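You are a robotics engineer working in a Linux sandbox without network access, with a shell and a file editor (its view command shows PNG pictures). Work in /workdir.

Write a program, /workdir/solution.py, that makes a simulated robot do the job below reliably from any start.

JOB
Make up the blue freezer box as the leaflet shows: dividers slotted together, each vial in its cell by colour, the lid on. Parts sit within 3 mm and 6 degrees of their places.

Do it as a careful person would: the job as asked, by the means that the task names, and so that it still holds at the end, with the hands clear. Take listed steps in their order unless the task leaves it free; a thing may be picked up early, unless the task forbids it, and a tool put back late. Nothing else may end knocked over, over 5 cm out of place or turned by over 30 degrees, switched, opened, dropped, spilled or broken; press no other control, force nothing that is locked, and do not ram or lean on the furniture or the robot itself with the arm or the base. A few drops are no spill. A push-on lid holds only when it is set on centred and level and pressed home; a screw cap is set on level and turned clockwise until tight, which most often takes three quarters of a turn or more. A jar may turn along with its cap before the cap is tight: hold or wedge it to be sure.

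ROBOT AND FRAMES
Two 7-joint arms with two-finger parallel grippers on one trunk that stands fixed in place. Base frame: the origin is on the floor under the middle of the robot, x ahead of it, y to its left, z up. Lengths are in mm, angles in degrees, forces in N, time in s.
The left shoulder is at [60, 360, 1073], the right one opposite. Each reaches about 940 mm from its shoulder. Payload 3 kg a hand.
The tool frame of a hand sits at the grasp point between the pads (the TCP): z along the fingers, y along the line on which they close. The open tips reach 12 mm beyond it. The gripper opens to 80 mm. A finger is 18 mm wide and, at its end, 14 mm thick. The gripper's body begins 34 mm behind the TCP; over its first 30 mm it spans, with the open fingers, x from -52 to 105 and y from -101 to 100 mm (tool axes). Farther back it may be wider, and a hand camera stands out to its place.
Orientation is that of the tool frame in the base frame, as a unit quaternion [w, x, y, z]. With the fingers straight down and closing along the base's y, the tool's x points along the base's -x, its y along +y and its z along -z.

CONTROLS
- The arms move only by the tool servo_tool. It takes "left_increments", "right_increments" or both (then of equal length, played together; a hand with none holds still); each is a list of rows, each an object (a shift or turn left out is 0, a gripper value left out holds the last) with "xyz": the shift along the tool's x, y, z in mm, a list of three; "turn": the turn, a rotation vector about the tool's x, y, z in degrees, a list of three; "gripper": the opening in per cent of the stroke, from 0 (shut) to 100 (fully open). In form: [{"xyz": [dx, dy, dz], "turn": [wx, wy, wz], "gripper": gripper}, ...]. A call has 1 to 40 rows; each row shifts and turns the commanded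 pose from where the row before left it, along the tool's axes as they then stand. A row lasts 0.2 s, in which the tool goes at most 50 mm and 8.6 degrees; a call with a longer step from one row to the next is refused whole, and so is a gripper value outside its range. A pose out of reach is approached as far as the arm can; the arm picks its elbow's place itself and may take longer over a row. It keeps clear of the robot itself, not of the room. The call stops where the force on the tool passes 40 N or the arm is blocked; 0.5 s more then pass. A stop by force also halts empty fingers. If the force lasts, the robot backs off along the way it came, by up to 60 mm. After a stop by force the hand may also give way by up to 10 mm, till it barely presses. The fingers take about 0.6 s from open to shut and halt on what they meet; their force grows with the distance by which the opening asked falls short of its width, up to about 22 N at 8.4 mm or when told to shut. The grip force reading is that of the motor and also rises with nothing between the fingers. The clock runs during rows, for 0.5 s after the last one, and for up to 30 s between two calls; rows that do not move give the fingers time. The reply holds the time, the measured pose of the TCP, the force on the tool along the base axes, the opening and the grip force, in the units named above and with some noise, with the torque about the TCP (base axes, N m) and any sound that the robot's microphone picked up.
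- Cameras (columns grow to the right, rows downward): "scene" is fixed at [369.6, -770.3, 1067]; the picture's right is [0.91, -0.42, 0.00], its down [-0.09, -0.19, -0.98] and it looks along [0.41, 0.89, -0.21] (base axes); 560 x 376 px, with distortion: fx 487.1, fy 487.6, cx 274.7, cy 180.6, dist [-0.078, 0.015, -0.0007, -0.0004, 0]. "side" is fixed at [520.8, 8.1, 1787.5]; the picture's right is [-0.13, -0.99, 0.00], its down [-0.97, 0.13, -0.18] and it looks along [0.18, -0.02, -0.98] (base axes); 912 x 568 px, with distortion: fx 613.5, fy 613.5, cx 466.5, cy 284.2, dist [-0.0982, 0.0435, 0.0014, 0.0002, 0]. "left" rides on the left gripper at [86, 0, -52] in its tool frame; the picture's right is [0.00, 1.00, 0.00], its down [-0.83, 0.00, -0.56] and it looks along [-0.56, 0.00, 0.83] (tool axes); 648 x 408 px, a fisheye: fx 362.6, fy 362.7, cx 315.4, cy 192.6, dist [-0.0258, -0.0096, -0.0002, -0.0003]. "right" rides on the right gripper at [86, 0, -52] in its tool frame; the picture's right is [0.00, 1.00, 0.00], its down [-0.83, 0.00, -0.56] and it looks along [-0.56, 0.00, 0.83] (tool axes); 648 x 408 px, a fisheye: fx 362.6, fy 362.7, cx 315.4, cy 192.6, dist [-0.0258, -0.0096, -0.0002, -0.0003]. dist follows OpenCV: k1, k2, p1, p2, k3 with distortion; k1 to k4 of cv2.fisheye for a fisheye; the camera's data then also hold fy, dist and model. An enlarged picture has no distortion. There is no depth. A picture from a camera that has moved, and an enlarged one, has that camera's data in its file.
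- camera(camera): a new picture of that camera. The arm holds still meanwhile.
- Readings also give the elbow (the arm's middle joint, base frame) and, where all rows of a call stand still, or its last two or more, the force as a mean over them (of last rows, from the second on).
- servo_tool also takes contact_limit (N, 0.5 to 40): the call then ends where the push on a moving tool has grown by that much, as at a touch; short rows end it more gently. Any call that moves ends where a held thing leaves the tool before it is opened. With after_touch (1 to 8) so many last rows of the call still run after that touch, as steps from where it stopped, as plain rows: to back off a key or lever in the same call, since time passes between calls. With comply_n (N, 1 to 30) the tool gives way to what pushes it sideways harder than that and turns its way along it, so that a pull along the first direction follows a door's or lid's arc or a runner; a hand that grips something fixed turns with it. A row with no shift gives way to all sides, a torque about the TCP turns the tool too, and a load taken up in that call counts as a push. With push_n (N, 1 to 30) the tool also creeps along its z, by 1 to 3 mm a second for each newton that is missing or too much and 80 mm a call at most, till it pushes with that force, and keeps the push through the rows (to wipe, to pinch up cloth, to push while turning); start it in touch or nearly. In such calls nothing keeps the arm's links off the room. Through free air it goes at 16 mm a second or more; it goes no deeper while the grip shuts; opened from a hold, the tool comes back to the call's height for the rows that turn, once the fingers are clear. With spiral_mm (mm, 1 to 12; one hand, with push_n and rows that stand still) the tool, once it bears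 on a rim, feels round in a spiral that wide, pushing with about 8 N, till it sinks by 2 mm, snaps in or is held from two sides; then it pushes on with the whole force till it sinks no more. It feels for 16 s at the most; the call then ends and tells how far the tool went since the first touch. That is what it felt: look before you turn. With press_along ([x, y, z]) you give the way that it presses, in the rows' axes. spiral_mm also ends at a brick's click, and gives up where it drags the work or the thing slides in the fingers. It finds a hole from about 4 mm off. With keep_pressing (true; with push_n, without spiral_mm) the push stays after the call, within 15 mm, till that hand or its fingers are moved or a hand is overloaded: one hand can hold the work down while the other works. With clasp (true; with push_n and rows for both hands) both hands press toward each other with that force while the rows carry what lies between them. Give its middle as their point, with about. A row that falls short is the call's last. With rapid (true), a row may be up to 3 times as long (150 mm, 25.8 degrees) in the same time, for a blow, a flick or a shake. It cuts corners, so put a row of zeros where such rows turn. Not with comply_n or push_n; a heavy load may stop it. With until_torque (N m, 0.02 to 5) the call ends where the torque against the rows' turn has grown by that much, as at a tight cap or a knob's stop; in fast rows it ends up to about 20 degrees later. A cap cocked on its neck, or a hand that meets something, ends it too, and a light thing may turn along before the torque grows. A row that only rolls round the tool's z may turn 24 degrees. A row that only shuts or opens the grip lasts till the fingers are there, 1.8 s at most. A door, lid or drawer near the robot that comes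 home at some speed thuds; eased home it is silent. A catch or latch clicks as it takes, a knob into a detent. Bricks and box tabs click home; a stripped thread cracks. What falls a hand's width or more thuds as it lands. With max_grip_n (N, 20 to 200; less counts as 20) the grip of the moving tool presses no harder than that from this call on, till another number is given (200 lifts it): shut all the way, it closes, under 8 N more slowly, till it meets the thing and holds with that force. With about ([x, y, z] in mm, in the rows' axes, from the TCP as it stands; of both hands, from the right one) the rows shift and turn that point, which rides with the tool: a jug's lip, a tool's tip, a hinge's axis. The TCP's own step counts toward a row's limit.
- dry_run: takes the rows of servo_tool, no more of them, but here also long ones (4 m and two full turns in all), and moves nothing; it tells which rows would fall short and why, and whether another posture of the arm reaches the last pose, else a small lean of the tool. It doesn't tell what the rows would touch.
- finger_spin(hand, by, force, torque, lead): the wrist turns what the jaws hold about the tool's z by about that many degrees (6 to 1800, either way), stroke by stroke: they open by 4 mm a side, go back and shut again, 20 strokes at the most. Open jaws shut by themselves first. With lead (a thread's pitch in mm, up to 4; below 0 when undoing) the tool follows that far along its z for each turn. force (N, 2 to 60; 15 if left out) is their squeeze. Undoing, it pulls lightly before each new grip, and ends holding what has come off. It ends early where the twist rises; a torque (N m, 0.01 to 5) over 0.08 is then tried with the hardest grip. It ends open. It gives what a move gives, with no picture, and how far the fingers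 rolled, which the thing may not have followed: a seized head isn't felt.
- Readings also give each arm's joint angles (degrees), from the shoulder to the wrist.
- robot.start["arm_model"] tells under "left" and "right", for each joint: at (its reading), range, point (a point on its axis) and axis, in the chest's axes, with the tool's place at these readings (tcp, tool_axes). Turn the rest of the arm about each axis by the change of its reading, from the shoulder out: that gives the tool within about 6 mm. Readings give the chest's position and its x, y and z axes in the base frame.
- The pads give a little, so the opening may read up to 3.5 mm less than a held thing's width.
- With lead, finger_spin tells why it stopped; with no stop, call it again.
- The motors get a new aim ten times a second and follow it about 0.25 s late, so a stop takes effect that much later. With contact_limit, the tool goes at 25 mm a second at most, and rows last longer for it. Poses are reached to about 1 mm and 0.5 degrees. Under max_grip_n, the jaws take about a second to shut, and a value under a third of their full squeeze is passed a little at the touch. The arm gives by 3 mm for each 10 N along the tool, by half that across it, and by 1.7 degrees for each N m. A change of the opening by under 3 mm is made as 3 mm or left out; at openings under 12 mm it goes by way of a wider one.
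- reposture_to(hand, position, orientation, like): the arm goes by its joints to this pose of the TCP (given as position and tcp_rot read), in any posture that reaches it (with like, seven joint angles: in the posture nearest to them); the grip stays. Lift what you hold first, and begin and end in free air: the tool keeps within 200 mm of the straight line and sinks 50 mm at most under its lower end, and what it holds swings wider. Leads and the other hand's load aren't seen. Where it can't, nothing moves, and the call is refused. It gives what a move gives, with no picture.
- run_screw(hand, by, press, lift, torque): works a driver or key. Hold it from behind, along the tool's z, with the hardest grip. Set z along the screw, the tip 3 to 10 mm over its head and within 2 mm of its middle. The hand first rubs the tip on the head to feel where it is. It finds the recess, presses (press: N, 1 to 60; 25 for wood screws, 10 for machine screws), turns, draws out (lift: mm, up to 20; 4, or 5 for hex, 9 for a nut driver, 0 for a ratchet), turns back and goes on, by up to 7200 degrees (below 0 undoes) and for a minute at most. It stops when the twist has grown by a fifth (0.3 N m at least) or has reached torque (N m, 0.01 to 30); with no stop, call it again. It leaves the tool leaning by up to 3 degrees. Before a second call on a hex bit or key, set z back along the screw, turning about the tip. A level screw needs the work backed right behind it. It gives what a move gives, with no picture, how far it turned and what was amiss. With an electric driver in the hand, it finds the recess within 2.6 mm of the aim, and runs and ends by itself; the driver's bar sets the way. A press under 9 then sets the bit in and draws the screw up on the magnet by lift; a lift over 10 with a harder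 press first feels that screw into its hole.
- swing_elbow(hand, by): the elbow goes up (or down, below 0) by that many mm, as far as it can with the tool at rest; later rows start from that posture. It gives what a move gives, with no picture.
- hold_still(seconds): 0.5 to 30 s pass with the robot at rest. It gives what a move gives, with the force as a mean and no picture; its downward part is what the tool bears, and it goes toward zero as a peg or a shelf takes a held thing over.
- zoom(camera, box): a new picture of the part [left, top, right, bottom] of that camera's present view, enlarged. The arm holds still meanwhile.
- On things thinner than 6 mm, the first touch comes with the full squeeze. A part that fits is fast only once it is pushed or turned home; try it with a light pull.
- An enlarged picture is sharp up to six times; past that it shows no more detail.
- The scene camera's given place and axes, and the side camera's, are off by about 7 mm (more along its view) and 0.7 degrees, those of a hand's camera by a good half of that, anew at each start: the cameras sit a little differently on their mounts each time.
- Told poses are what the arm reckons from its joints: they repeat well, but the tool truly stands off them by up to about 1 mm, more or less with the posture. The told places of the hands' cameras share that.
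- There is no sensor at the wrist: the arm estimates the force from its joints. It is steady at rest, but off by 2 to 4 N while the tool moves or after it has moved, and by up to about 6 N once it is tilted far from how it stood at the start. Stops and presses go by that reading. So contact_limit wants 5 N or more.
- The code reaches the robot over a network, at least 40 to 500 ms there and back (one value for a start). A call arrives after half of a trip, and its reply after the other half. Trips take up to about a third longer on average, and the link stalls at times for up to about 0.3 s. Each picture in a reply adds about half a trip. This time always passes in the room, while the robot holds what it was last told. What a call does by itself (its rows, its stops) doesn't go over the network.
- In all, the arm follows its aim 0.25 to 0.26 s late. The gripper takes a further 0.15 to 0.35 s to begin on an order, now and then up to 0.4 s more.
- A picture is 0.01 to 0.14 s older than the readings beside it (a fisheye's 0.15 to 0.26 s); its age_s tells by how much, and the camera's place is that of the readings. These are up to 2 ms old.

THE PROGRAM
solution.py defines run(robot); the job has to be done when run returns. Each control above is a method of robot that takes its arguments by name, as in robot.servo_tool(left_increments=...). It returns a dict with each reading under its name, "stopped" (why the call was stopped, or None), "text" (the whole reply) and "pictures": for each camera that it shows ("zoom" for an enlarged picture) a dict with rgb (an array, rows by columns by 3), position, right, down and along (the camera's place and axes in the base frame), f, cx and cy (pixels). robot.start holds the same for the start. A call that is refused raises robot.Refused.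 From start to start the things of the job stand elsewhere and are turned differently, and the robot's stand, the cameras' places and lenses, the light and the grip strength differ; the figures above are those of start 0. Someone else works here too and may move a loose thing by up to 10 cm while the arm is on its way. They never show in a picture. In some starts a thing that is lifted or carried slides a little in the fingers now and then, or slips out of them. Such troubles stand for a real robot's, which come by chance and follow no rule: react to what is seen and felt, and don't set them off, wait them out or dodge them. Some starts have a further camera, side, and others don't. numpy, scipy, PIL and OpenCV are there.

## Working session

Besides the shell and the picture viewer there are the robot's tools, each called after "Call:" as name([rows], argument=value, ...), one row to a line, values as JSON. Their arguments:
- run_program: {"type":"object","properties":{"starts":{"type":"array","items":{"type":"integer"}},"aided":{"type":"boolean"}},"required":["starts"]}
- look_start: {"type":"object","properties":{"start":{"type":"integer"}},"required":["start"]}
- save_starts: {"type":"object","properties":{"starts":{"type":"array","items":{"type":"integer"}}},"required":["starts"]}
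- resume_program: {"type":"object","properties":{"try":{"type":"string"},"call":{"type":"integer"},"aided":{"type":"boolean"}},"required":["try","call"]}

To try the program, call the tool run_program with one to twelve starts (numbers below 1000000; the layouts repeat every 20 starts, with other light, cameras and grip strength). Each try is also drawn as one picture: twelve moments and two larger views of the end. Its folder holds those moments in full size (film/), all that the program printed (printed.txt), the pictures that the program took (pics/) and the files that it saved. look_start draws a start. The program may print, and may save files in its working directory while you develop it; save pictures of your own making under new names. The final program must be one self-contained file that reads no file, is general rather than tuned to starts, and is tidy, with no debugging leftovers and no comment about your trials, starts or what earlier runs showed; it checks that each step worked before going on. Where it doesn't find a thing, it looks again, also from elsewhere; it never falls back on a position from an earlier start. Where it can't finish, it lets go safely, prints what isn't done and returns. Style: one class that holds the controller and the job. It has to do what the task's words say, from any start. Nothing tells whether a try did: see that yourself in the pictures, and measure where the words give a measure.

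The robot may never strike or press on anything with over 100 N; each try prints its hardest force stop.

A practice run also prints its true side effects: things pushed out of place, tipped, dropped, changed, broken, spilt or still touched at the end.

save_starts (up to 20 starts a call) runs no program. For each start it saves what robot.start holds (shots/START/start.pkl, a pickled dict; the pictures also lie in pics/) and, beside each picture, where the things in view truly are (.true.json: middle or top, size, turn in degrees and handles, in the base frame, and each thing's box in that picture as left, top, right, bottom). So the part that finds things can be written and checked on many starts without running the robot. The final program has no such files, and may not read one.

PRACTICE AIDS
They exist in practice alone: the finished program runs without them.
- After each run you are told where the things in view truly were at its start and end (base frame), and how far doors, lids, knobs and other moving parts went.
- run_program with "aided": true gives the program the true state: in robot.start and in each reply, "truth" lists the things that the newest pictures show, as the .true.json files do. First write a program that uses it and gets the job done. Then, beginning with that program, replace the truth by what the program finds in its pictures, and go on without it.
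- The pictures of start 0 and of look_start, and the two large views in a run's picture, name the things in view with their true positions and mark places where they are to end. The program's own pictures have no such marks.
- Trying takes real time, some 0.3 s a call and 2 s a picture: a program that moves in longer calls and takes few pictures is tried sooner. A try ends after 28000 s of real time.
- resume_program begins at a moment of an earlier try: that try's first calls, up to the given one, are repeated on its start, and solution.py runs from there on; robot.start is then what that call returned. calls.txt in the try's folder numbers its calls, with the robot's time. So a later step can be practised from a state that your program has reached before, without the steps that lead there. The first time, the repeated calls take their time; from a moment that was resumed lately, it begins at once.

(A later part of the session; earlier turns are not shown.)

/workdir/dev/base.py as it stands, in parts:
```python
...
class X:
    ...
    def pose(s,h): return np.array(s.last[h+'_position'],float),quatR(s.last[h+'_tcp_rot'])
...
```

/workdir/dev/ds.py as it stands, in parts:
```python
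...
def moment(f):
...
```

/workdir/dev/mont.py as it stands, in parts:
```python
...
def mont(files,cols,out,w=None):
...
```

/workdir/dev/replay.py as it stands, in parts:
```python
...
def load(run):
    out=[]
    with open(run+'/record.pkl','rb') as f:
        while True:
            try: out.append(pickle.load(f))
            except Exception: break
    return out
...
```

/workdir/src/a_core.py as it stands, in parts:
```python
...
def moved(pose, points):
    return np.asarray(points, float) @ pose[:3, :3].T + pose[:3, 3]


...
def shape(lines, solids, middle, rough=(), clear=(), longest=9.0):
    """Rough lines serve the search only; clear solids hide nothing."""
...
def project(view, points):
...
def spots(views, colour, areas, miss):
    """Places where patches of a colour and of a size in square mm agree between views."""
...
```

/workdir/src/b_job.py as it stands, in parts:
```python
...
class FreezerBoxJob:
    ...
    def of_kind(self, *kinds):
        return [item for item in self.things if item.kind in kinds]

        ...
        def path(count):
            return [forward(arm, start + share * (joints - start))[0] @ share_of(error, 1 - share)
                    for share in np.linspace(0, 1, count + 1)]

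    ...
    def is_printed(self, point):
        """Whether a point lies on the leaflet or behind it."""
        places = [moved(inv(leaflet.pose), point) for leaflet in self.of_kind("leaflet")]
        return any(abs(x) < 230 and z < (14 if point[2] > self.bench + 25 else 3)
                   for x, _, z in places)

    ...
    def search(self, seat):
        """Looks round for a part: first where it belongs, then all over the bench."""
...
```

```bash
cd /workdir && cat > dev/t60.py <<'E'
import glob,re,sys
for f in sorted(glob.glob('runs/0[23]*/log.txt')):
    L=open(f).read().split('\n')
    for i,l in enumerate(L):
        if "'contact_limit': 6" in l:
            pk=[x for x in L[max(0,i-4):i] if 'fit pick' in x]
            if not pk: continue
            m=re.search(r'(\w+ divider) n=1 q=(\S+) at \[(.*?)\] yaw (\S+) lean (\S+)',pk[0])
            def br(l):
                m=re.search(r'\[(\d+)\] t=\S+ \w+ \w+ \[(.*?)\] w (\S+) F \[(.*?)\](.*)',l)
                return m and f"z{m[2].split(', ')[2]} w{m[3]} Fz{m[4].split(', ')[2]} {'STOP' if 'stopped' in m[5] else ''}"
            res=[x for x in L[i:i+7] if x.startswith('Trying')]
            print(f[5:-8],re.search(r'\[(\d+)\]',l)[1],m[1][:5],'z',m[3].split()[2],'lean',m[5],'|',br(l),'|',br(L[i+1]),'|',br(L[i+2]),'|',res[0][14:45] if res else '')
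E
python3 dev/t60.py | cut -c1-200 | tail -90
```

```text
024_start24 275 short z 762.7 lean 87.9 | z776.2 w74.8 Fz0.7 STOP | z776.2 w63.2 Fz0.0  | z805.5 w63.2 Fz-0.2  | 
024_start3 130 long  z 741.6 lean 90.2 | z754.6 w50.4 Fz1.1 STOP | z754.5 w38.9 Fz0.8  | z784.9 w38.9 Fz-0.9  | 
025_start100 148 long  z 753.13 lean 85.2 | z762.5 w49.6 Fz-0.4  | z762.4 w39.4 Fz-0.5  | z791.7 w39.4 Fz-0.7  | 
025_start100 322 short z 769.97 lean 121.6 | z765.8 w74.9 Fz1.7  | z765.8 w63.7 Fz2.8  | z794.8 w63.7 Fz-0.1  | 
025_start100 382 short z 765.67 lean 90.7 | z774.0 w74.6 Fz1.8  | z774.0 w63.4 Fz1.8  | z804.0 w63.4 Fz0.8  | 
025_start100 409 short z 765.56 lean 90.6 | z774.7 w74.6 Fz2.3  | z774.5 w63.4 Fz1.4  | z804.1 w63.4 Fz0.9  | 
025_start101 300 short z 741.67 lean 91.2 | z753.4 w74.4 Fz2.5 STOP | z753.5 w63.3 Fz2.1  | z783.3 w63.3 Fz-0.2  | 
025_start102 285 short z 741.6 lean 88.5 | z752.6 w74.1 Fz1.7 STOP | z752.6 w63.3 Fz1.4  | z781.8 w63.3 Fz-0.8  | 
025_start102 335 short z 742.05 lean 90.5 | z754.1 w74.1 Fz2.2 STOP | z754.1 w63.1 Fz1.2  | z784.1 w63.1 Fz-1.2  | 
025_start105 145 long  z 740.68 lean 88.8 | z754.7 w49.6 Fz-0.1 STOP | z754.6 w38.9 Fz0.3  | z784.9 w38.9 Fz-1.8  | 
025_start106 141 long  z 759.46 lean 82.2 | z772.2 w49.7 Fz1.7 STOP | z773.1 w38.9 Fz3.0  | z801.9 w38.9 Fz-1.7  | 
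025_start106 170 long  z 757.16 lean 91.7 | z774.9 w50.0 Fz1.0  | z775.2 w39.2 Fz0.7  | z805.1 w39.2 Fz0.0  | 
025_start106 350 short z 762.83 lean 89.8 | z771.2 w49.7 Fz0.1  | z771.3 w39.2 Fz0.0  | z801.2 w39.2 Fz-1.4  | 
025_start109 268 short z 742.34 lean 91.8 | z753.4 w74.4 Fz1.9 STOP | z753.4 w63.2 Fz1.0  | z783.1 w63.2 Fz1.9  | 
025_start109 323 short z 779.74 lean 55.4 | z804.5 w75.2 Fz2.7  | z804.7 w68.8 Fz3.0  | z804.1 w74.0 Fz2.1  | the fingers did not get hold of
025_start109 359 short z 800.92 lean 92.2 | z809.1 w50.0 Fz1.5  | z811.3 w36.0 Fz0.1  | z810.9 w50.4 Fz0.7  | the fingers did not get hold of
025_start112 142 long  z 756.21 lean 90.6 | z758.1 w50.0 Fz2.9 STOP | z808.4 w50.0 Fz-0.6  | None | the fingers did not get hold of
025_start112 164 long  z 756.32 lean 90.9 | z758.4 w50.0 Fz2.3 STOP | z807.4 w50.0 Fz-0.7  | None | the fingers did not get hold of
025_start112 186 long  z 756.14 lean 90.6 | z752.8 w50.0 Fz1.3  | z753.0 w39.2 Fz-0.2  | z782.5 w39.2 Fz0.5  | 
025_start112 366 short z 741.66 lean 90.5 | z753.7 w74.9 Fz0.6 STOP | z753.9 w63.0 Fz-0.2  | z783.0 w63.0 Fz-1.0  | 
025_start118 296 short z 751.11 lean 84.7 | z761.5 w49.5 Fz0.6 STOP | z761.8 w39.0 Fz1.7  | z791.0 w39.0 Fz-1.7  | 
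032_start300 170 short z 742.69 lean 90.8 | z752.8 w50.2 Fz7.2  | z752.6 w39.1 Fz8.1  | z779.6 w39.0 Fz1.1  | 
032_start300 354 short z 742.68 lean 90.2 | z752.6 w50.0 Fz3.6 STOP | z752.6 w39.0 Fz2.3  | z782.3 w39.0 Fz1.7  | 
032_start300 428 short z 755.85 lean 103.8 | z760.4 w74.0 Fz3.3  | z760.5 w63.2 Fz3.3  | z790.6 w63.2 Fz2.2  | 
032_start301 208 long  z 743.26 lean 90.0 | z752.5 w50.0 Fz6.2  | z752.6 w39.1 Fz1.5 STOP | z782.1 w41.8 Fz-1.7  | 
032_start302 145 long  z 762.66 lean 94.6 | z772.0 w50.6 Fz1.3  | z772.0 w39.4 Fz1.0  | z797.3 w35.2 Fz-0.2 STOP | the long divider slipped from t
032_start302 170 long  z 762.05 lean 92.7 | z771.9 w49.9 Fz0.9  | z771.9 w39.4 Fz1.8  | z802.3 w39.4 Fz-0.2  | 
032_start304 145 long  z 740.48 lean 89.6 | z754.8 w50.4 Fz-0.9 STOP | z805.4 w50.4 Fz-1.6  | None | the fingers did not get hold of
032_start304 167 long  z 740.96 lean 90.6 | z755.3 w50.0 Fz-0.4 STOP | z804.6 w50.0 Fz-2.4  | None | the fingers did not get hold of
032_start304 189 long  z 741.04 lean 91.0 | z758.8 w50.0 Fz0.0 STOP | z808.7 w50.0 Fz-1.5  | None | the fingers did not get hold of
032_start304 211 long  z 740.5 lean 91.3 | z754.4 w50.0 Fz-0.3 STOP | z804.2 w50.0 Fz-1.2  | None | the fingers did not get hold of
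032_start304 246 long  z 742.05 lean 91.2 | z757.9 w50.0 Fz0.4 STOP | z807.6 w50.0 Fz0.2  | None | the fingers did not get hold of
032_start304 292 long  z 742.2 lean 90.3 | z753.7 w50.0 Fz-0.9 STOP | z754.2 w38.8 Fz-1.1  | z783.9 w38.8 Fz-2.8  | 
032_start305 169 short z 742.02 lean 90.7 | z753.1 w74.6 Fz0.7 STOP | z753.0 w63.2 Fz0.0  | z783.0 w63.2 Fz0.1  | 
032_start305 312 short z 764.13 lean 90.3 | z771.7 w49.7 Fz2.0  | z771.8 w38.9 Fz2.1  | z802.1 w38.9 Fz-0.2  | 
032_start305 367 short z 740.15 lean 89.1 | z754.8 w49.9 Fz2.0 STOP | z804.1 w49.9 Fz1.7  | None | the fingers did not get hold of
032_start305 415 short z 742.86 lean 92.6 | z756.8 w50.0 Fz2.5 STOP | z756.9 w35.0 Fz1.6  | z756.8 w50.0 Fz1.3  | the fingers did not get hold of
032_start305 439 short z 740.67 lean 88.7 | z755.0 w50.0 Fz0.6 STOP | z755.0 w38.8 Fz0.6  | z785.0 w38.9 Fz0.3  | 
032_start307 206 short z 740.59 lean 88.7 | z752.4 w73.9 Fz1.1 STOP | z752.4 w63.4 Fz0.5  | z782.8 w63.4 Fz1.1  | 
032_start307 323 short z 741.18 lean 70.5 | z761.6 w74.6 Fz1.6 STOP | z761.8 w63.4 Fz1.0  | z792.3 w63.4 Fz0.9  | 
032_start309 137 long  z 754.57 lean 92.3 | z762.5 w50.1 Fz3.3 STOP | z762.6 w39.2 Fz3.3  | z793.2 w39.2 Fz-0.4  | 
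032_start309 329 short z 741.96 lean 92.1 | z754.2 w74.9 Fz4.5 STOP | z754.6 w63.2 Fz5.1  | z783.2 w63.2 Fz1.8  | 
032_start309 358 short z 740.88 lean 88.9 | z756.0 w73.9 Fz4.7 STOP | z805.6 w73.9 Fz1.1  | None | the fingers did not get hold of
032_start309 391 short z 741.31 lean 89.7 | z758.3 w73.9 Fz3.4 STOP | z808.0 w73.9 Fz0.7  | None | the fingers did not get hold of
032_start309 414 short z 740.42 lean 88.3 | z756.2 w74.2 Fz-0.7 STOP | z756.6 w59.4 Fz-0.4  | z756.5 w74.2 Fz1.5  | the fingers did not get hold of
032_start309 438 short z 740.93 lean 88.7 | z756.1 w73.9 Fz4.0 STOP | z806.0 w73.9 Fz0.7  | None | the fingers did not get hold of
032_start309 461 short z 740.72 lean 88.4 | z776.9 w74.6 Fz2.2 STOP | z826.8 w74.4 Fz-1.3  | None | the fingers did not get hold of
032_start309 483 short z 740.57 lean 89.0 | z763.4 w73.9 Fz2.0 STOP | z813.1 w73.9 Fz1.5  | None | the fingers did not get hold of
032_start312 138 long  z 764.7 lean 91.6 | z773.3 w49.4 Fz3.9  | z773.5 w39.3 Fz5.3  | z802.0 w39.3 Fz-1.3  | 
032_start312 343 short z 755.75 lean 85.7 | z763.1 w49.7 Fz2.1  | z763.3 w39.3 Fz2.1  | z792.8 w39.3 Fz-0.9  | 
032_start312 415 short z 753.38 lean 105.7 | z758.2 w74.9 Fz1.3  | z758.3 w63.2 Fz1.3  | z787.7 w63.2 Fz-1.7  | 
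032_start312 447 short z 742.2 lean 90.6 | z753.9 w74.1 Fz0.4 STOP | z753.9 w63.2 Fz0.1  | z783.9 w63.2 Fz-0.8  | 
032_start313 231 short z 741.39 lean 89.2 | z752.4 w74.5 Fz1.5 STOP | z752.4 w63.2 Fz1.1  | z781.4 w63.2 Fz-1.3  | 
032_start313 315 short z 803.77 lean 89.4 | z813.6 w74.5 Fz2.1  | z813.8 w63.2 Fz2.1  | z843.7 w63.2 Fz-1.1  | 
032_start313 378 short z 752.96 lean 105.0 | z760.9 w74.1 Fz0.8 STOP | z761.2 w63.2 Fz1.3  | z790.8 w63.2 Fz-0.7  | 
032_start314 329 short z 741.36 lean 90.5 | z755.1 w74.0 Fz-1.3 STOP | z755.1 w63.1 Fz-1.2  | z785.1 w63.1 Fz-2.1  | the short divider slipped from 
032_start314 358 short z 741.52 lean 90.0 | z754.9 w74.8 Fz-2.3 STOP | z754.9 w63.2 Fz-2.3  | z784.8 w63.2 Fz-2.3  | 
032_start314 392 short z 740.86 lean 88.8 | z754.0 w49.9 Fz1.2 STOP | z753.9 w39.0 Fz0.9  | z783.8 w39.0 Fz1.1  | 
032_start315 267 short z 751.46 lean 99.5 | z756.5 w74.2 Fz0.6  | z756.5 w63.4 Fz0.6  | z786.4 w63.4 Fz-0.5  | 
032_start315 331 short z 741.77 lean 91.6 | z752.8 w74.8 Fz-2.4 STOP | z752.8 w63.1 Fz-1.9  | z782.3 w63.1 Fz-0.7  | 
032_start315 360 short z 741.93 lean 90.1 | z754.7 w50.6 Fz6.3  | z754.7 w39.1 Fz8.2  | z780.9 w39.0 Fz-2.4  | 
032_start318 298 short z 750. lean 94.0 | z759.2 w49.5 Fz4.7  | z759.3 w39.3 Fz5.5  | z785.7 w39.3 Fz0.2  | the short divider slipped from 
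032_start318 324 short z 750.92 lean 95.9 | z758.0 w49.5 Fz1.3 STOP | z758.0 w38.9 Fz1.2  | z787.8 w38.9 Fz-1.8  | 
032_start318 407 short z 751.98 lean 101.3 | z760.2 w74.6 Fz1.0 STOP | z760.9 w63.4 Fz0.9  | z789.9 w64.0 Fz-1.5  | 
032_start318 453 short z 741.75 lean 89.6 | z752.7 w50.2 Fz-0.1 STOP | z752.7 w39.3 Fz-0.2  | z782.5 w39.3 Fz-1.0  | 
```

```bash
cd /workdir && for n in 145 167 189 211 246 292; do grep -E "^   \[($((n-2))|$((n-1))|$n)\] (t=|fit pick)" runs/032_start304/log.txt | cut -c1-150; echo; done; grep -n -E "^(Trying|Giving|INJECT|Not in|The freezer|real)|UNKNOWN" runs/032_start304/log.txt | head -40
```

```text
   [143] fit pick  long divider n=1 q=0.77 at [707.3  191.43 740.48] yaw -47.5 lean 89.6 d [-0.29 -0.21  0.23] [-0.08 -0.13 -0.81]
   [144] t=250.5 servo left [707.5, 221.7, 772.3] w 50.4 F [-1.3, -0.8, -0.8]  
   [145] t=253.1 servo left [707.1, 222.1, 754.8] w 50.4 F [-1.4, 0.3, -0.9] {'contact_limit': 6} stopped in row 9 (left hand): the force on the tool 

   [165] fit pick  long divider n=1 q=0.74 at [707.43 191.63 740.96] yaw -48.0 lean 90.6 d [ 0.04 -0.2   1.21] [ 0.06  0.5  -0.41]
   [166] t=296.5 servo left [707.7, 222.9, 770.4] w 50.0 F [-1.0, 0.2, 0.8]  
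   [167] t=298.8 servo left [707.9, 222.8, 755.3] w 50.0 F [-0.6, 0.0, -0.4] {'contact_limit': 6} stopped in row 8 (left hand): the force on the tool 

   [187] fit pick  long divider n=1 q=0.73 at [707.75 190.96 741.04] yaw -47.6 lean 91.0 d [ 0.5  -0.15  1.04] [ 0.06 -0.08 -0.46]
   [188] t=342.9 servo left [708.2, 222.6, 771.5] w 50.0 F [-0.4, 0.1, -0.8]  
   [189] t=345.0 servo left [708.1, 222.3, 758.8] w 50.0 F [-0.3, 1.9, 0.0] {'contact_limit': 6} stopped in row 7 (left hand): the force on the tool c

   [209] fit pick  long divider n=1 q=0.70 at [707.62 190.62 740.5 ] yaw -47.5 lean 91.3 d [ 0.44 -0.12  0.89] [ 0.07 -0.12 -0.73]
   [210] t=393.1 servo left [708.1, 221.9, 770.3] w 50.0 F [-0.9, 0.2, 0.8]  
   [211] t=395.4 servo left [708.6, 222.0, 754.4] w 50.0 F [-0.9, 1.5, -0.3] {'contact_limit': 6} stopped in row 9 (left hand): the force on the tool 

   [244] fit pick  long divider n=1 q=0.81 at [707.59 191.45 742.05] yaw -47.7 lean 91.2 d [ 1.12 -0.18  0.11] [ 0.07  0.04 -0.04]
   [245] t=470.1 servo left [707.9, 222.7, 772.5] w 50.0 F [-0.3, 0.0, 0.6]  
   [246] t=472.7 servo left [708.8, 222.4, 757.9] w 50.0 F [-0.3, -0.6, 0.4] {'contact_limit': 6} stopped in row 9 (left hand): the force on the tool 

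   [290] fit pick  long divider n=1 q=0.91 at [706.24 193.14 742.2 ] yaw -47.7 lean 90.3 d [-3.79  0.02  2.11] [0.09 0.28 0.12]
   [291] t=573.1 servo left [706.9, 224.2, 774.4] w 50.0 F [-1.4, -0.6, 0.0]  
   [292] t=576.1 servo left [706.2, 224.2, 753.7] w 50.0 F [-2.2, -1.8, -0.9] {'contact_limit': 6} stopped in row 10 (left hand): the force on the too

124:INJECT long divider
125:Trying again: the long divider slipped from the fingers.
235:Trying again: the fingers did not get hold of the long divider.
276:Trying again: the fingers did not get hold of the long divider.
314:Trying again: the fingers did not get hold of the long divider.
367:Trying again: the fingers did not get hold of the long divider.
405:   [226] UNKNOWN long divider at (723.0, 205.0, 741.0) tilt 90 off 123
446:Trying again: the fingers did not get hold of the long divider.
478:   [261] UNKNOWN long divider at (723.0, 205.0, 741.0) tilt 90 off 123
511:   [273] UNKNOWN long divider at (723.0, 205.0, 741.0) tilt 90 off 122
571:INJECT long divider
572:Trying again: the long divider slipped from the fingers.
606:   [313] UNKNOWN red vial at (607.0, -28.0, 771.0) tilt 0 off 4
614:Giving up: the long divider would not go in.
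617:Not in place: long divider, short divider, short divider, short divider, short divider, red vial, purple vial, green vial, yellow vial, yellow vial, purple vial, red vial, lid.
618:real 1119 cpu 178 sim 648.1
```

```bash
cd /workdir && for n in 358 391 414 438 461 483; do grep -E "^   \[($((n-2))|$((n-1))|$n)\] (t=|fit pick)" runs/032_start309/log.txt | cut -c1-150; echo; done; grep -n -E "^(Trying|Giving|INJECT|Not in|The freezer|real)|UNKNOWN" runs/032_start309/log.txt | head -40
```

```text
   [356] fit pick  short divider n=1 q=0.82 at [707.36  78.18 740.88] yaw -150.4 lean 88.9 d [ 0.04 -0.14 -1.31] [-0.11 -0.35 -0.18]
   [357] t=770.5 servo left [716.6, 61.0, 772.6] w 73.9 F [2.8, 0.1, 3.6]  
   [358] t=773.6 servo left [717.2, 60.9, 756.0] w 73.9 F [2.9, 0.4, 4.7] {'contact_limit': 6} stopped in row 10 (left hand): the force on the tool ch

   [389] fit pick  short divider n=1 q=0.80 at [707.29  78.44 741.31] yaw -150.5 lean 89.7 d [-0.5  -0.24 -1.45] [ 0.54  0.02 -0.  ]
   [390] t=856.1 servo left [717.1, 61.9, 772.6] w 73.9 F [1.8, 0.0, 5.6]  
   [391] t=858.6 servo left [716.3, 61.8, 758.3] w 73.9 F [2.2, 1.1, 3.4] {'contact_limit': 6} stopped in row 8 (left hand): the force on the tool cha

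   [412] fit pick  short divider n=1 q=0.71 at [707.62  77.02 740.42] yaw -150.5 lean 88.3 d [-0.14 -0.11  0.35] [-0.18  0.04  0.02]
   [413] t=917.9 servo right [716.5, 59.9, 773.4] w 74.2 F [-0.3, 0.5, 0.3]  
   [414] t=921.1 servo right [717.3, 59.8, 756.2] w 74.2 F [-0.8, 0.1, -0.7] {'contact_limit': 6} stopped in row 10 (right hand): the force on the too

   [436] fit pick  short divider n=1 q=0.85 at [702.95  76.27 740.93] yaw -150.1 lean 88.7 d [-0.57 -0.12 -0.82] [-0.29 -0.16 -0.12]
   [437] t=992.8 servo left [712.3, 59.4, 772.5] w 73.8 F [2.3, 0.3, 4.8]  
   [438] t=995.6 servo left [712.0, 59.6, 756.1] w 73.9 F [1.7, 0.6, 4.0] {'contact_limit': 6} stopped in row 9 (left hand): the force on the tool cha

   [459] fit pick  short divider n=1 q=0.72 at [703.61  74.84 740.72] yaw -150.3 lean 88.4 d [-0.24 -0.16  0.7 ] [-0.13 -0.06 -0.  ]
   [460] t=1055.6 servo right [712.9, 58.0, 776.9] w 74.9 F [-3.8, -0.8, 5.5]  
   [461] t=1057.3 servo right [712.5, 57.8, 776.9] w 74.6 F [-2.1, -0.3, 2.2] {'contact_limit': 6} stopped in row 3 (right hand): the force on the too

   [481] fit pick  short divider n=1 q=0.74 at [703.29  75.78 740.57] yaw -150.0 lean 89.0 d [-0.55 -0.22 -0.47] [ 0.34 -0.79 -0.08]
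   [482] t=1124.1 servo left [707.4, 66.5, 772.9] w 73.9 F [2.4, -0.4, 2.3]  
   [483] t=1126.3 servo left [707.4, 66.8, 763.4] w 73.9 F [1.4, -0.2, 2.0] {'contact_limit': 6} stopped in row 6 (left hand): the force on the tool c

152:INJECT long divider
153:Trying again: the long divider slipped from the fingers.
220:Trying again: the right hand fell short.
275:INJECT short divider
276:Trying again: the short divider slipped from the fingers.
387:INJECT short divider
388:Trying again: the short divider slipped from the fingers.
517:INJECT short divider
518:Trying again: the short divider slipped from the fingers.
573:Trying again: the fingers did not get hold of the short divider.
627:Trying again: the right hand fell short.
638:Trying again: the fingers did not get hold of the short divider.
721:Trying again: the fingers did not get hold of the short divider.
796:Trying again: the fingers did not get hold of the short divider.
853:Trying again: the fingers did not get hold of the short divider.
927:Trying again: the fingers did not get hold of the short divider.
978:Giving up: the short divider would not go in.
980:Not in place: short divider, short divider, red vial, purple vial, green vial, yellow vial, yellow vial, purple vial, red vial, lid.
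981:real 1815 cpu 259 sim 1165.6
```

```bash
cd /workdir && ls runs/032_start304 runs/032_start304/film | head -40; grep -m3 "follow_box" runs/032_start304/log.txt | cut -c1-150; grep "divider board" runs/032_start304/log.txt | cut -c1-150 | tail -3; ls runs/032_start304/pics | sed -n 30,50p; python3 - <<'E'
import sys; sys.path.insert(0,'dev')
from replay import load
r=load('runs/032_start304')
for i in (144,145,189,246,292):
    n,a,rep=r[i]
    print(i,n,{k:(v if not k.endswith('increments') else len(v)) for k,v in a.items()},rep['text'][:700].replace('\n',' | '))
    print()
E
```

```text
runs/032_start304:
calls.txt
end.pkl
film
film.png
log.txt
pics
printed.txt
record.pkl
solution.py
stock102.pkl
stock160.pkl
stock182.pkl
stock204.pkl
stock226.pkl
stock239.pkl
stock261.pkl
stock273.pkl
stock285.pkl
stock313.pkl

runs/032_start304/film:
00_0s.png
01_26s.png
02_53s.png
03_77s.png
04_114s.png
05_149s.png
06_200s.png
07_256s.png
08_335s.png
09_429s.png
10_540s.png
11_648s.png
   [61] fit follow_box  box n=4 q=0.74 at [666.42  97.13 762.04] yaw -90.1 lean 0.0 d [ 2.68 -1.18 -0.05] [-0.    0.    0.04]
   [61] fit follow_box  box n=4 q=0.74 at [666.37  97.12 762.04] yaw -90.1 lean 0.1 d [ 0.04 -0.36 -0.05] [-0.    0.    0.03]
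   [73] fit follow_box  box n=4 q=0.76 at [668.1  101.03 761.92] yaw -90.3 lean 0.0 d [-3.9   1.67 -0.12] [-0.01 -0.   -0.17]
   [226] fit take_stock  divider board n=4 q=0.73 at [648.61 344.86 739.33] yaw -76.3 lean 0.1 d [-0.01 -0.03 -0.06] [-0.01  0.01  0.06]
   [261] fit take_stock  divider board n=4 q=0.76 at [648.59 345.04 739.27] yaw -76.3 lean 0.1 d [-0.18  0.02 -0.06] [-0.01  0.01  0.01]
   [285] fit take_stock  divider board n=4 q=0.72 at [649.2  343.3  739.24] yaw -76.1 lean 0.1 d [ 1.84  0.18 -0.03] [-0.    0.    0.17]
040_zoom.png
044_zoom.json
044_zoom.png
047_zoom.json
047_zoom.png
051_zoom.json
051_zoom.png
054_zoom.json
054_zoom.png
058_zoom.json
058_zoom.png
062_left.json
062_left.png
065_left.json
065_left.png
069_left.json
069_left.png
074_left.json
074_left.png
078_right.json
078_right.png
144 servo_tool {'left_increments': 5} time: 250.5 | left_position: [707.5, 221.7, 772.3] | left_tcp_rot: [0.101, 0.398, 0.911, -0.041] | left_wrist_force: [-1.3, -0.8, -0.8] | left_torque: [-0.07, -0.28, -0.22] | left_grip_width: 50.4 | left_gripper_force: 0.1 | left_joint angles: [8.1, 42.6, 4.0, 107.0, 12.6, 20.7, -47.9] | left_elbow: [331.0, 315.7, 1250.0] | right_position: [542.0, -50.4, 958.2] | right_tcp_rot: [0.225, -0.408, 0.879, 0.103] | right_wrist_force: [-1.5, 0.3, 0.6] | right_torque: [-0.13, -0.33, -0.16] | right_grip_width: 80.0 | right_gripper_force: 0.1 | right_joint angles: [32.2, 7.1, 3.6, 137.3, 38.6, 9.8, -50.7] | right_elbow: [159.2, -291.1, 1376.0] | left joints allow a turn about the tool's z of: [200.0, -200.0] | chest position: [-0.1, -0.

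145 servo_tool {'left_increments': 10, 'contact_limit': 6} time: 253.1 | left_position: [707.1, 222.1, 754.8] | left_tcp_rot: [0.101, 0.399, 0.911, -0.042] | left_wrist_force: [-1.4, 0.3, -0.9] | left_torque: [-0.24, -0.27, -0.17] | left_grip_width: 50.4 | left_gripper_force: 0.0 | left_joint angles: [7.6, 44.9, 4.4, 106.1, 12.7, 19.4, -48.3] | left_elbow: [338.0, 316.2, 1239.1] | right_position: [542.1, -50.4, 958.1] | right_tcp_rot: [0.225, -0.408, 0.879, 0.103] | right_wrist_force: [-1.4, 0.5, 0.7] | right_torque: [-0.14, -0.3, -0.15] | right_grip_width: 80.0 | right_gripper_force: 0.1 | right_joint angles: [32.2, 7.1, 3.6, 137.3, 38.6, 9.8, -50.7] | right_elbow: [159.2, -291.1, 1376.0] | left joints allow a turn about the tool's z of: [200.0, -200.0] | chest position: [0.0, -0.0, 

189 servo_tool {'left_increments': 10, 'contact_limit': 6} time: 345.0 | left_position: [708.1, 222.3, 758.8] | left_tcp_rot: [-0.096, 0.402, 0.91, 0.033] | left_wrist_force: [-0.3, 1.9, 0.0] | left_torque: [-0.24, 0.05, 0.05] | left_grip_width: 50.0 | left_gripper_force: 0.1 | left_joint angles: [13.0, 50.5, 0.2, 88.0, -7.5, 51.9, -29.4] | left_elbow: [349.0, 293.0, 1211.0] | right_position: [542.1, -50.5, 958.0] | right_tcp_rot: [0.225, -0.408, 0.879, 0.103] | right_wrist_force: [-0.5, 0.3, -0.2] | right_torque: [-0.25, -0.1, -0.08] | right_grip_width: 80.0 | right_gripper_force: 0.0 | right_joint angles: [32.1, 7.1, 3.7, 137.3, 38.6, 9.8, -50.7] | right_elbow: [158.9, -290.8, 1375.9] | left joints allow a turn about the tool's z of: [200.0, -170.0] | chest position: [0.0, -0.0, 107

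246 servo_tool {'left_increments': 10, 'contact_limit': 6} time: 472.7 | left_position: [708.8, 222.4, 757.9] | left_tcp_rot: [-0.097, 0.405, 0.909, 0.027] | left_wrist_force: [-0.3, -0.6, 0.4] | left_torque: [-0.15, 0.01, -0.1] | left_grip_width: 50.0 | left_gripper_force: 0.0 | left_joint angles: [11.8, 50.8, 1.5, 87.5, -8.0, 52.3, -29.7] | left_elbow: [349.9, 297.0, 1209.1] | right_position: [430.7, -414.2, 1070.5] | right_tcp_rot: [0.0, -0.001, 1.0, 0.001] | right_wrist_force: [0.6, 0.1, 0.0] | right_torque: [-0.11, -0.07, -0.02] | right_grip_width: 80.0 | right_gripper_force: 0.0 | right_joint angles: [-7.8, -30.7, -0.6, 149.0, -0.2, 61.7, -8.3] | right_elbow: [-30.0, -348.9, 1387.0] | left joints allow a turn about the tool's z of: [200.0, -170.0] | chest position: [0.0, 0.1, 10

292 servo_tool {'left_increments': 10, 'contact_limit': 6} time: 576.1 | left_position: [706.2, 224.2, 753.7] | left_tcp_rot: [0.184, 0.394, 0.897, -0.083] | left_wrist_force: [-2.2, -1.8, -0.9] | left_torque: [0.17, -0.18, -0.06] | left_grip_width: 50.0 | left_gripper_force: 0.0 | left_joint angles: [3.4, 45.2, 10.6, 108.5, 39.4, 10.7, -75.6] | left_elbow: [340.1, 328.0, 1237.9] | right_position: [430.7, -414.4, 1070.4] | right_tcp_rot: [0.0, -0.001, 1.0, 0.001] | right_wrist_force: [0.5, -1.4, 0.1] | right_torque: [0.09, 0.0, -0.08] | right_grip_width: 80.0 | right_gripper_force: 0.1 | right_joint angles: [-7.8, -30.7, -0.6, 149.0, -0.2, 61.7, -8.3] | right_elbow: [-30.0, -348.9, 1387.0] | left joints allow a turn about the tool's z of: [210.0, -210.0] | chest position: [0.0, -0.1, 
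```

```bash
cd /workdir && ls runs/032_start304/pics | grep -E "^(14[0-9]|18[6-9]|29[0-2])" ; python3 - <<'E'
import sys; sys.path.insert(0,'dev')
from mont import mont
import cv2,glob
fs=[f for n in (143,144,187,188,290,291) for f in glob.glob(f'runs/032_start304/pics/{n}_*.png')]+glob.glob('runs/032_start304/film/08*')
fs+= [f for n in (356,357,459,460,481,482) for f in glob.glob(f'runs/032_start309/pics/{n}_*.png')]
print(fs)
ims=[cv2.imread(f) for f in fs]
ims=[cv2.resize(i,None,fx=480/max(i.shape[:2]),fy=480/max(i.shape[:2])) for i in ims]
mont(ims,4)
E
cat dev/mont.py
```

```text
143_zoom.json
143_zoom.png
144_zoom.json
144_zoom.png
147_zoom.json
147_zoom.png
148_zoom.json
148_zoom.png
189_left.json
189_left.png
292_left.json
292_left.png
['runs/032_start304/pics/143_zoom.png', 'runs/032_start304/pics/144_zoom.png', 'runs/032_start304/film/08_335s.png', 'runs/032_start309/pics/482_left.png']
import sys,cv2,numpy as np
def mont(files,cols,out,w=None):
    ims=[cv2.imread(f) if isinstance(f,str) else f for f in files]
    ims=[i for i in ims if i is not None]
    if w: ims=[cv2.resize(i,(w,int(i.shape[0]*w/i.shape[1])),interpolation=cv2.INTER_AREA if w<i.shape[1] else cv2.INTER_CUBIC) for i in ims]
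    H=max(i.shape[0] for i in ims);W=max(i.shape[1] for i in ims)
    rows=(len(ims)+cols-1)//cols
    M=np.zeros((rows*H,cols*W,3),np.uint8)
    for k,i in enumerate(ims): M[k//cols*H:k//cols*H+i.shape[0],k%cols*W:k%cols*W+i.shape[1]]=i
    cv2.imwrite(out,M)
if __name__=='__main__':
    mont(sys.argv[4:],int(sys.argv[2]),sys.argv[1],int(sys.argv[3]) or None)Traceback (most recent call last):
  File "<stdin>", line 9, in <module>
TypeError: mont() missing 1 required positional argument: 'out'
```

```bash
cd /workdir && OLD=1 FULL=1 timeout 500 python3 dev/replay.py 032_start304 140 192 pick >/dev/null 2>&1; cp /tmp/m.png /tmp/m1.png; python3 -c "
import cv2;print(cv2.imread('/tmp/m1.png').shape)"
```

```text
(480, 1920, 3)
```

View /tmp/m1.png

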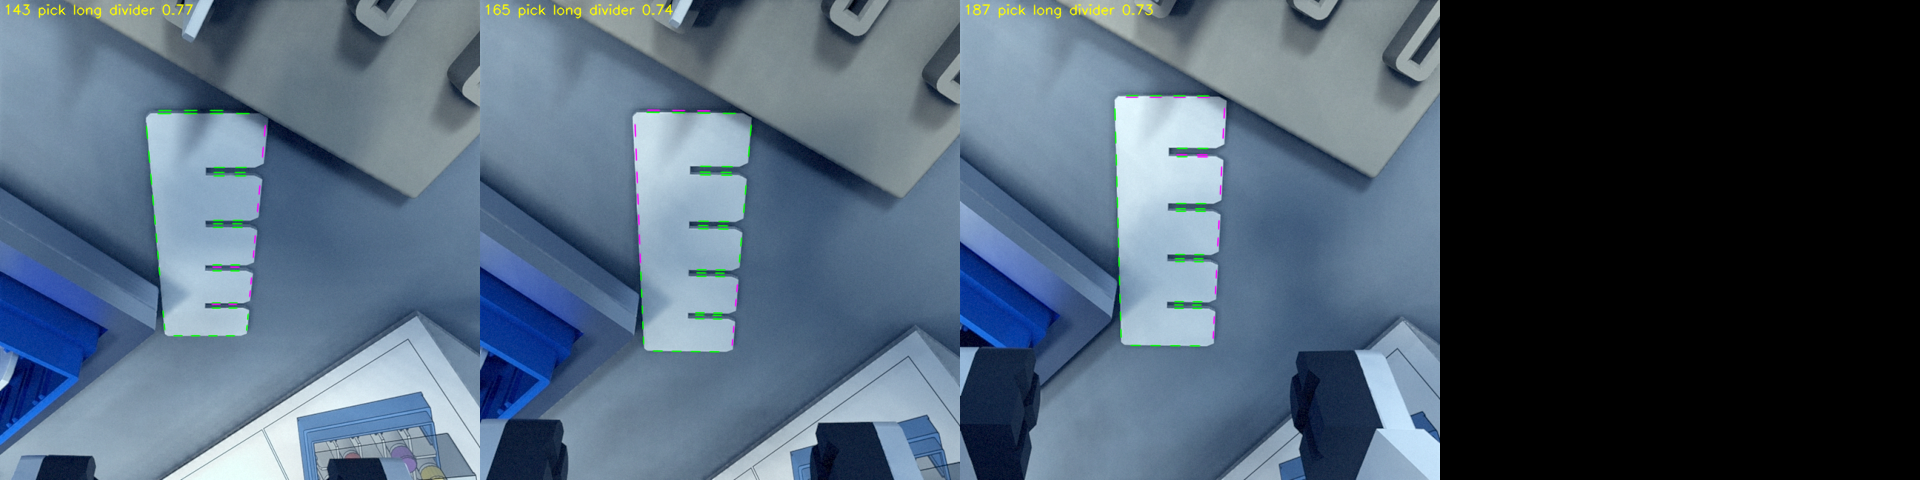

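```bash
cd /workdir && cat dev/ds.py; for r in 312 314; do grep -n -E "^(Trying|Giving|INJECT|Not in|The freezer|real)|UNKNOWN" runs/032_start$r/log.txt | tail -12 | cut -c1-140; ls runs/032_start$r/stock* | sed 's/.*stock//' | sort -n | tail -14 | tr '\n' ' '; echo; done; grep -B3 "fell short" runs/032_*/log.txt | cut -c1-220
```

```text
"""loads dumped take_stock moments"""
from replay import *
from types import SimpleNamespace
G=module(); globals().update({k:v for k,v in G.items() if not k.startswith('__') and k not in('run',)})
G['fit']=G['_fit']; fit=G['_fit']
def moment(f):
    d=pickle.load(open(f,'rb'))
    for v in d['views']:
        v.rgb=cv2.imdecode(v.rgb,1); v.tones=cv2.GaussianBlur(np.sqrt(v.rgb.astype(np.float32)+8),(0,0),0.7)
    job=G['FreezerBoxJob'].__new__(G['FreezerBoxJob'])
    job.things=[G['thing'](*t) for t in d['things']]; job.bench=d['bench']; job.box=job.of_kind('box')[0]
    job.loads={}; job.misses=[]; job.doubts=[]
    return job,d['views'],d['where'],d['truth']
861:   [627] UNKNOWN purple vial at (682.0, -100.0, 781.0) tilt 0 off 4
862:   [627] UNKNOWN red vial at (720.0, -80.0, 781.0) tilt 0 off 4
929:INJECT vial
930:Trying again: the purple vial slipped from the fingers.
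952:   [707] UNKNOWN purple vial at (726.0, 37.0, 748.0) tilt 89 off 48
1015:   [769] UNKNOWN purple vial at (730.0, 174.0, 812.0) tilt 142 off 46
1023:   [781] UNKNOWN purple vial at (730.0, 174.0, 812.0) tilt 142 off 46
1042:   [808] UNKNOWN purple vial at (730.0, 174.0, 812.0) tilt 142 off 46
1073:   [869] UNKNOWN purple vial at (730.0, 174.0, 812.0) tilt 142 off 46
1101:Giving up: no purple vial is to be seen.
1104:Not in place: purple vial, red vial, lid.
1105:real 2566 cpu 292 sim 1449.6
707.pkl 769.pkl 781.pkl 795.pkl 808.pkl 821.pkl 833.pkl 845.pkl 857.pkl 869.pkl 882.pkl 895.pkl 907.pkl 919.pkl 
519:INJECT short divider
520:Trying again: the short divider slipped from the fingers.
736:INJECT vial
737:Trying again: the purple vial slipped from the fingers.
922:INJECT vial
923:Trying again: the purple vial slipped from the fingers.
931:   [690] UNKNOWN purple vial at (866.0, 23.0, 748.0) tilt 89 off 133
939:   [702] UNKNOWN purple vial at (866.0, 23.0, 748.0) tilt 89 off 133
1004:   [790] UNKNOWN purple vial at (866.0, 23.0, 748.0) tilt 89 off 133
1043:Giving up: no purple vial is to be seen.
1046:Not in place: purple vial, red vial, lid.
1047:real 2141 cpu 260 sim 1289.7
527.pkl 690.pkl 702.pkl 716.pkl 729.pkl 742.pkl 754.pkl 766.pkl 778.pkl 790.pkl 803.pkl 815.pkl 827.pkl 839.pkl 
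runs/032_start309/log.txt-   [148] fit measure_load  long divider n=2 q=0.68 at [618.42   1.1  899.74] yaw 173.3 lean 58.2 d [-0.54 -1.34 -1.13] [ 0.78 -0.54 -0.99]
runs/032_start309/log.txt-   [149] t=311.5 servo right [561.5, -53.2, 1019.5] w 12.0 F [0.5, 0.4, 0.1]  
runs/032_start309/log.txt-   [150] t=313.9 servo right [570.6, -49.2, 1008.7] w 12.0 F [-0.9, 0.7, -1.5]  
runs/032_start309/log.txt:Trying again: the right hand fell short.
--
runs/032_start309/log.txt-   [379] fit pick  short divider n=1 q=0.83 at [707.56  76.92 741.35] yaw -150.5 lean 90.2 d [-0.11 -0.21  0.35] [-0.69 -0.51 -0.03]
runs/032_start309/log.txt-   [380] t=829.5 servo right [718.0, 59.7, 777.9] w 74.9 F [-2.6, -0.6, 7.3]  
runs/032_start309/log.txt-   [381] t=830.6 servo right [717.8, 59.7, 778.0] w 74.7 F [-1.9, -0.6, 13.1]  
runs/032_start309/log.txt:Trying again: the right hand fell short.
```

```bash
cd /workdir && sed -n 925,1016p runs/032_start312/log.txt | grep -v -E "fit (fit_vial|take_stock|fit_lid|find_box)" | cut -c1-170 | head -70; cat > dev/t61.py <<'E'
from ds import *
from mont import mont
job,views,where,truth=moment(sys.argv[1])
t=np.array(eval(sys.argv[2]),float)
ims=[]
for v in views:
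    p=project(v,t).astype(int); im=(255*(v.rgb/255.)**0.7).astype(np.uint8)[...,::-1].copy()
    cv2.circle(im,tuple(p.tolist()),45,(0,255,255),1); ims.append(im)
mont(ims,2,'/tmp/m.png')
print(job.box.pose[:3,3],[ (l.pose[:3,3],moved(inv(l.pose),t)) for l in job.of_kind('leaflet')])
for s in spots(views,sys.argv[3],(90,520),4)[:12]: print(s.point,len(s.patches),s.rank,job.is_printed(s.point))
E
cd dev; python3 t61.py ../runs/032_start314/stock690.pkl "(866,23,748)" purple
```

```text
   [690] t=1119.2 servo left [682.8, -99.3, 840.3] w 16.1 F [1.1, -0.6, -1.3]  
   [691] t=1120.7 servo left [682.7, -99.3, 910.5] w 16.1 F [1.3, -0.4, 0.3]  
   [692] t=1122.7 servo left [729.7, 24.6, 912.7] w 23.1 F [0.8, -0.8, -0.2]  
   [693] t=1124.0 servo left [729.4, 24.5, 912.5] w 0.0 F [1.4, -0.2, -0.6]  
INJECT vial
Trying again: the purple vial slipped from the fingers.
   [695] t=1126.9 servo left [729.5, 24.5, 912.6] w 80.1 F [1.3, -0.2, -0.6]  
   [696] t=1129.6 repos left [705.4, 150.6, 971.7] w 80.1 F [3.3, -1.0, -1.0]  
   [699] t=1132.7 repos left [731.9, 45.3, 1007.4] w 80.1 F [1.0, 1.0, 0.4]  
   [702] t=1136.3 repos left [662.1, 58.4, 997.0] w 80.1 F [1.3, -1.7, -0.2]  
   [705] t=1140.3 repos left [636.1, -63.4, 971.6] w 80.1 F [1.1, 0.4, 0.3]  
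   [707] UNKNOWN purple vial at (726.0, 37.0, 748.0) tilt 89 off 48
   [708] t=1164.2 repos left [733.9, 339.2, 958.8] w 80.1 F [0.5, -2.6, 0.3]  
   [709] t=1165.2 servo right [429.9, -414.4, 1071.8] w 28.1 F [0.5, 0.6, -0.2]  
   [710] t=1168.6 repos right [724.5, 60.4, 931.3] w 28.1 F [0.3, 0.2, 0.1]  
   [711] t=1170.0 servo right [724.0, 60.2, 861.0] w 28.1 F [-0.8, 1.1, -0.2]  
   [713] fit pick purple vial n=1 q=0.49 at [719.72 114.81 753.14] yaw -84.3 lean 93.8 d [-0.04  0.31  0.79] [-1.14  0.03  0.  ]
   [714] t=1172.8 servo right [724.4, 59.1, 777.3] w 28.1 F [0.5, -0.1, -0.5]  
   [715] t=1175.2 servo right [724.3, 59.8, 756.7] w 28.1 F [0.5, 2.0, -1.9] {'contact_limit': 10} 
   [716] t=1176.6 servo right [724.2, 59.8, 756.4] w 16.1 F [1.0, 1.7, -1.5]  
   [717] t=1178.2 servo right [723.9, 59.3, 786.6] w 16.1 F [0.5, 1.8, -1.2]  
   [718] t=1180.2 servo right [724.1, 59.7, 911.8] w 16.1 F [0.1, 0.0, -2.2]  
   [719] t=1181.5 servo right [724.0, 59.4, 961.5] w 16.1 F [0.9, 0.1, -0.9]  
   [720] t=1186.2 servo right [737.6, 171.1, 960.8] w 16.1 F [2.2, 0.2, -5.5]  
   [721] t=1188.7 servo right [737.3, 171.1, 911.8] w 16.1 F [0.0, -2.2, -5.7]  
   [722] t=1189.5 servo right [738.1, 171.6, 900.8] w 16.1 F [1.8, -1.7, -3.6]  
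   [725] fit follow_box  box n=2 q=0.84 at [766.85 149.05 763.41] yaw -90.5 lean 0.0 d [-0.67 -0.4  -0.03] [-0.    0.   -0.12]
   [725] fit look_at_box  box n=1 q=0.88 at [766.87 148.8  763.23] yaw -90.5 lean 0.0 d [ 0.25  0.02 -0.18] [-0.01  0.   -0.  ]
   [725] fit look_at_box  box n=1 q=0.58 at [766.23 149.54 763.23] yaw -90.5 lean 0.0 d [-0.48 -0.63 -0.19] [-0.    0.   -0.03]
   [725] fit measure_load purple vial n=2 q=0.50 at [747.54 171.55 847.4 ] yaw 179.6 lean 3.6 d [0.82 1.22 1.65] [-1.19  3.46 -0.  ]
   [726] t=1192.7 servo right [738.1, 173.1, 900.2] w 16.1 F [-0.6, -2.4, -5.8]  
   [729] fit follow_box  box n=2 q=0.82 at [766.94 148.94 763.38] yaw -90.5 lean 0.0 d [ 0.11  0.09 -0.03] [-0.   -0.   -0.01]
   [729] fit look_at_box  box n=1 q=0.88 at [766.94 148.89 763.34] yaw -90.5 lean 0.0 d [ 0.05  0.01 -0.04] [-0.01 -0.   -0.  ]
   [729] fit look_at_box  box n=1 q=0.40 at [766.52 148.91 763.25] yaw -90.5 lean 0.0 d [ 0.03 -0.42 -0.13] [-0.    0.   -0.02]
   [729] fit measure_load purple vial n=2 q=0.52 at [747.67 173.7  845.13] yaw 179.5 lean 2.9 d [-0.94 -0.46 -0.9 ] [-1.    2.77 -0.  ]
   [730] t=1195.1 servo right [737.2, 172.4, 900.5] w 16.1 F [0.0, -1.1, -5.5]  
   [733] fit follow_box  box n=2 q=0.70 at [766.91 148.88 763.32] yaw -90.5 lean 0.0 d [ 0.06 -0.02 -0.06] [-0.   -0.   -0.01]
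   [733] fit look_at_box  box n=1 q=0.86 at [766.92 148.87 763.3 ] yaw -90.5 lean 0.0 d [ 0.01  0.01 -0.02] [-0.01 -0.    0.01]
   [733] fit look_at_box  box n=1 q=0.64 at [766.17 148.83 763.27] yaw -90.5 lean 0.0 d [ 0.06 -0.74 -0.04] [ 0.   -0.    0.01]
   [733] fit measure_load purple vial n=2 q=0.47 at [737.33 172.09 846.92] yaw 179.6 lean 6.1 d [ 1.01 -0.12  1.  ] [ 0.47 -5.87  0.  ]
   [734] t=1199.5 servo right [739.5, 172.6, 866.3] w 16.1 F [0.2, -1.4, -5.5] {'contact_limit': 12} 
   [737] fit follow_box  box n=2 q=0.80 at [766.88 148.67 763.21] yaw -90.5 lean 0.0 d [ 0.21 -0.03 -0.11] [-0.   -0.    0.03]
   [737] fit look_at_box  box n=1 q=0.88 at [766.89 148.66 763.16] yaw -90.5 lean 0.0 d [ 0.01  0.02 -0.05] [-0.01 -0.   -0.01]
   [737] fit look_at_box  box n=1 q=0.72 at [766.23 148.52 763.14] yaw -90.4 lean 0.0 d [ 0.16 -0.65 -0.07] [ 0.   -0.    0.02]
   [737] fit measure_load purple vial n=2 q=0.56 at [749.04 171.68 812.71] yaw 179.3 lean 3.5 d [-0.52  0.88 -0.32] [-0.06  3.61 -0.  ]
   [738] t=1201.9 servo right [738.3, 172.9, 867.1] w 16.1 F [0.9, -1.1, -5.2]  
   [741] fit follow_box  box n=2 q=0.77 at [766.87 148.68 763.18] yaw -90.5 lean 0.0 d [-0.   -0.01 -0.03] [-0.   -0.   -0.03]
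   [741] fit look_at_box  box n=1 q=0.86 at [766.88 148.63 763.14] yaw -90.5 lean 0.0 d [ 0.05  0.01 -0.03] [-0.01 -0.    0.  ]
   [741] fit look_at_box  box n=1 q=0.67 at [766.32 148.68 763.16] yaw -90.5 lean 0.0 d [-0.   -0.55 -0.02] [ 0.   -0.    0.02]
   [741] fit measure_load purple vial n=2 q=0.51 at [739.   173.16 813.99] yaw 179.5 lean 4.3 d [ 1.43 -0.85  1.03] [-0.25 -4.16  0.  ]
   [742] t=1204.4 servo right [739.8, 172.3, 865.6] w 16.1 F [1.3, -2.0, -3.4]  
   [745] fit follow_box  box n=2 q=0.80 at [766.88 148.61 763.13] yaw -90.5 lean 0.0 d [ 0.07  0.01 -0.05] [-0. -0.  0.]
   [745] fit look_at_box  box n=1 q=0.87 at [766.89 148.61 763.12] yaw -90.5 lean 0.0 d [-0.    0.01 -0.01] [-0.01 -0.   -0.  ]
   [745] fit look_at_box  box n=1 q=0.67 at [766.56 148.52 763.  ] yaw -90.5 lean 0.0 d [ 0.1  -0.32 -0.13] [-0.  0. -0.]
   [745] fit measure_load purple vial n=2 q=0.51 at [738.62 172.83 813.75] yaw 179.4 lean 7.0 d [-0.64  0.01  0.56] [-0.77 -6.73  0.  ]
   [746] t=1207.2 servo right [740.0, 171.6, 861.5] w 16.1 F [1.9, -0.8, -5.9] {'contact_limit': 10} 
   [747] t=1208.2 servo right [739.8, 171.8, 858.9] w 16.1 F [1.2, -0.5, -4.1] {'contact_limit': 10} 
   [748] t=1209.2 servo right [739.0, 171.5, 855.7] w 16.1 F [0.6, -0.6, -4.9] {'contact_limit': 10} 
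   [749] t=1212.7 servo right [738.5, 171.6, 821.7] w 16.1 F [-0.7, -1.0, -4.8] {'contact_limit': 10} 
   [750] t=1213.7 servo right [739.8, 171.2, 817.6] w 16.1 F [0.6, -0.8, -5.7] {'contact_limit': 10} 
   [751] t=1215.1 servo right [739.7, 171.3, 817.5] w 28.1 F [0.8, -0.8, -5.9]  
   [752] t=1217.1 servo right [739.0, 171.3, 897.6] w 28.1 F [0.5, -1.0, -6.2]  
   [755] fit follow_box  box n=2 q=0.66 at [766.92 148.71 763.16] yaw -90.4 lean 0.0 d [-0.1   0.04  0.03] [-0.    0.    0.05]
   [755] fit look_at_box  box n=1 q=0.67 at [766.92 148.66 763.14] yaw -90.4 lean 0.0 d [ 0.04  0.   -0.02] [-0. -0. -0.]
   [755] fit look_at_box  box n=1 q=0.64 at [765.87 148.9  762.48] yaw -90.4 lean 0.0 d [-0.19 -1.05 -0.68] [-0.   -0.    0.01]
   [755] fit set_in purple vial n=2 q=0.45 at [745.07 171.25 765.48] yaw 179.6 lean 1.1 d [-1.58  0.08  2.31] [ 0.04 -1.15  0.  ]
   [756] t=1220.5 repos left [697.4, 290.5, 971.7] w 80.1 F [2.5, -0.4, -0.7]  
   [759] t=1222.5 servo right [739.3, 170.6, 931.9] w 28.1 F [0.5, -0.3, -5.0]  
   [760] t=1226.2 repos right [429.7, -414.0, 1071.8] w 28.1 F [0.7, 0.5, -1.0]  
   [761] t=1227.9 repos left [744.7, 193.5, 1007.6] w 80.1 F [2.0, 1.2, -0.4]  
[717.57   2.6  762.62] [(array([937.92,  42.81, 880.71]), array([  13.51, -151.61,   -3.03]))]
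[739.52 -22.14 816.91] 4 3.9052440375649784 False
[739.52 -22.14 816.91] 4 3.9052440375649784 False
[739.52 -22.14 816.91] 4 3.9052440375649784 False
[739.52 -22.14 816.91] 4 3.9052440375649784 False
[739.52 -22.14 816.91] 4 3.9052440375649784 False
[739.52 -22.14 816.91] 4 3.9052440375649784 False
[862.67  48.38 748.93] 4 3.843292215865514 True
[862.67  48.38 748.93] 4 3.843292215865514 True
[862.67  48.38 748.93] 4 3.843292215865514 True
[862.67  48.38 748.93] 4 3.843292215865514 True
[862.67  48.38 748.93] 4 3.843292215865514 True
[862.67  48.38 748.93] 4 3.843292215865514 True
```

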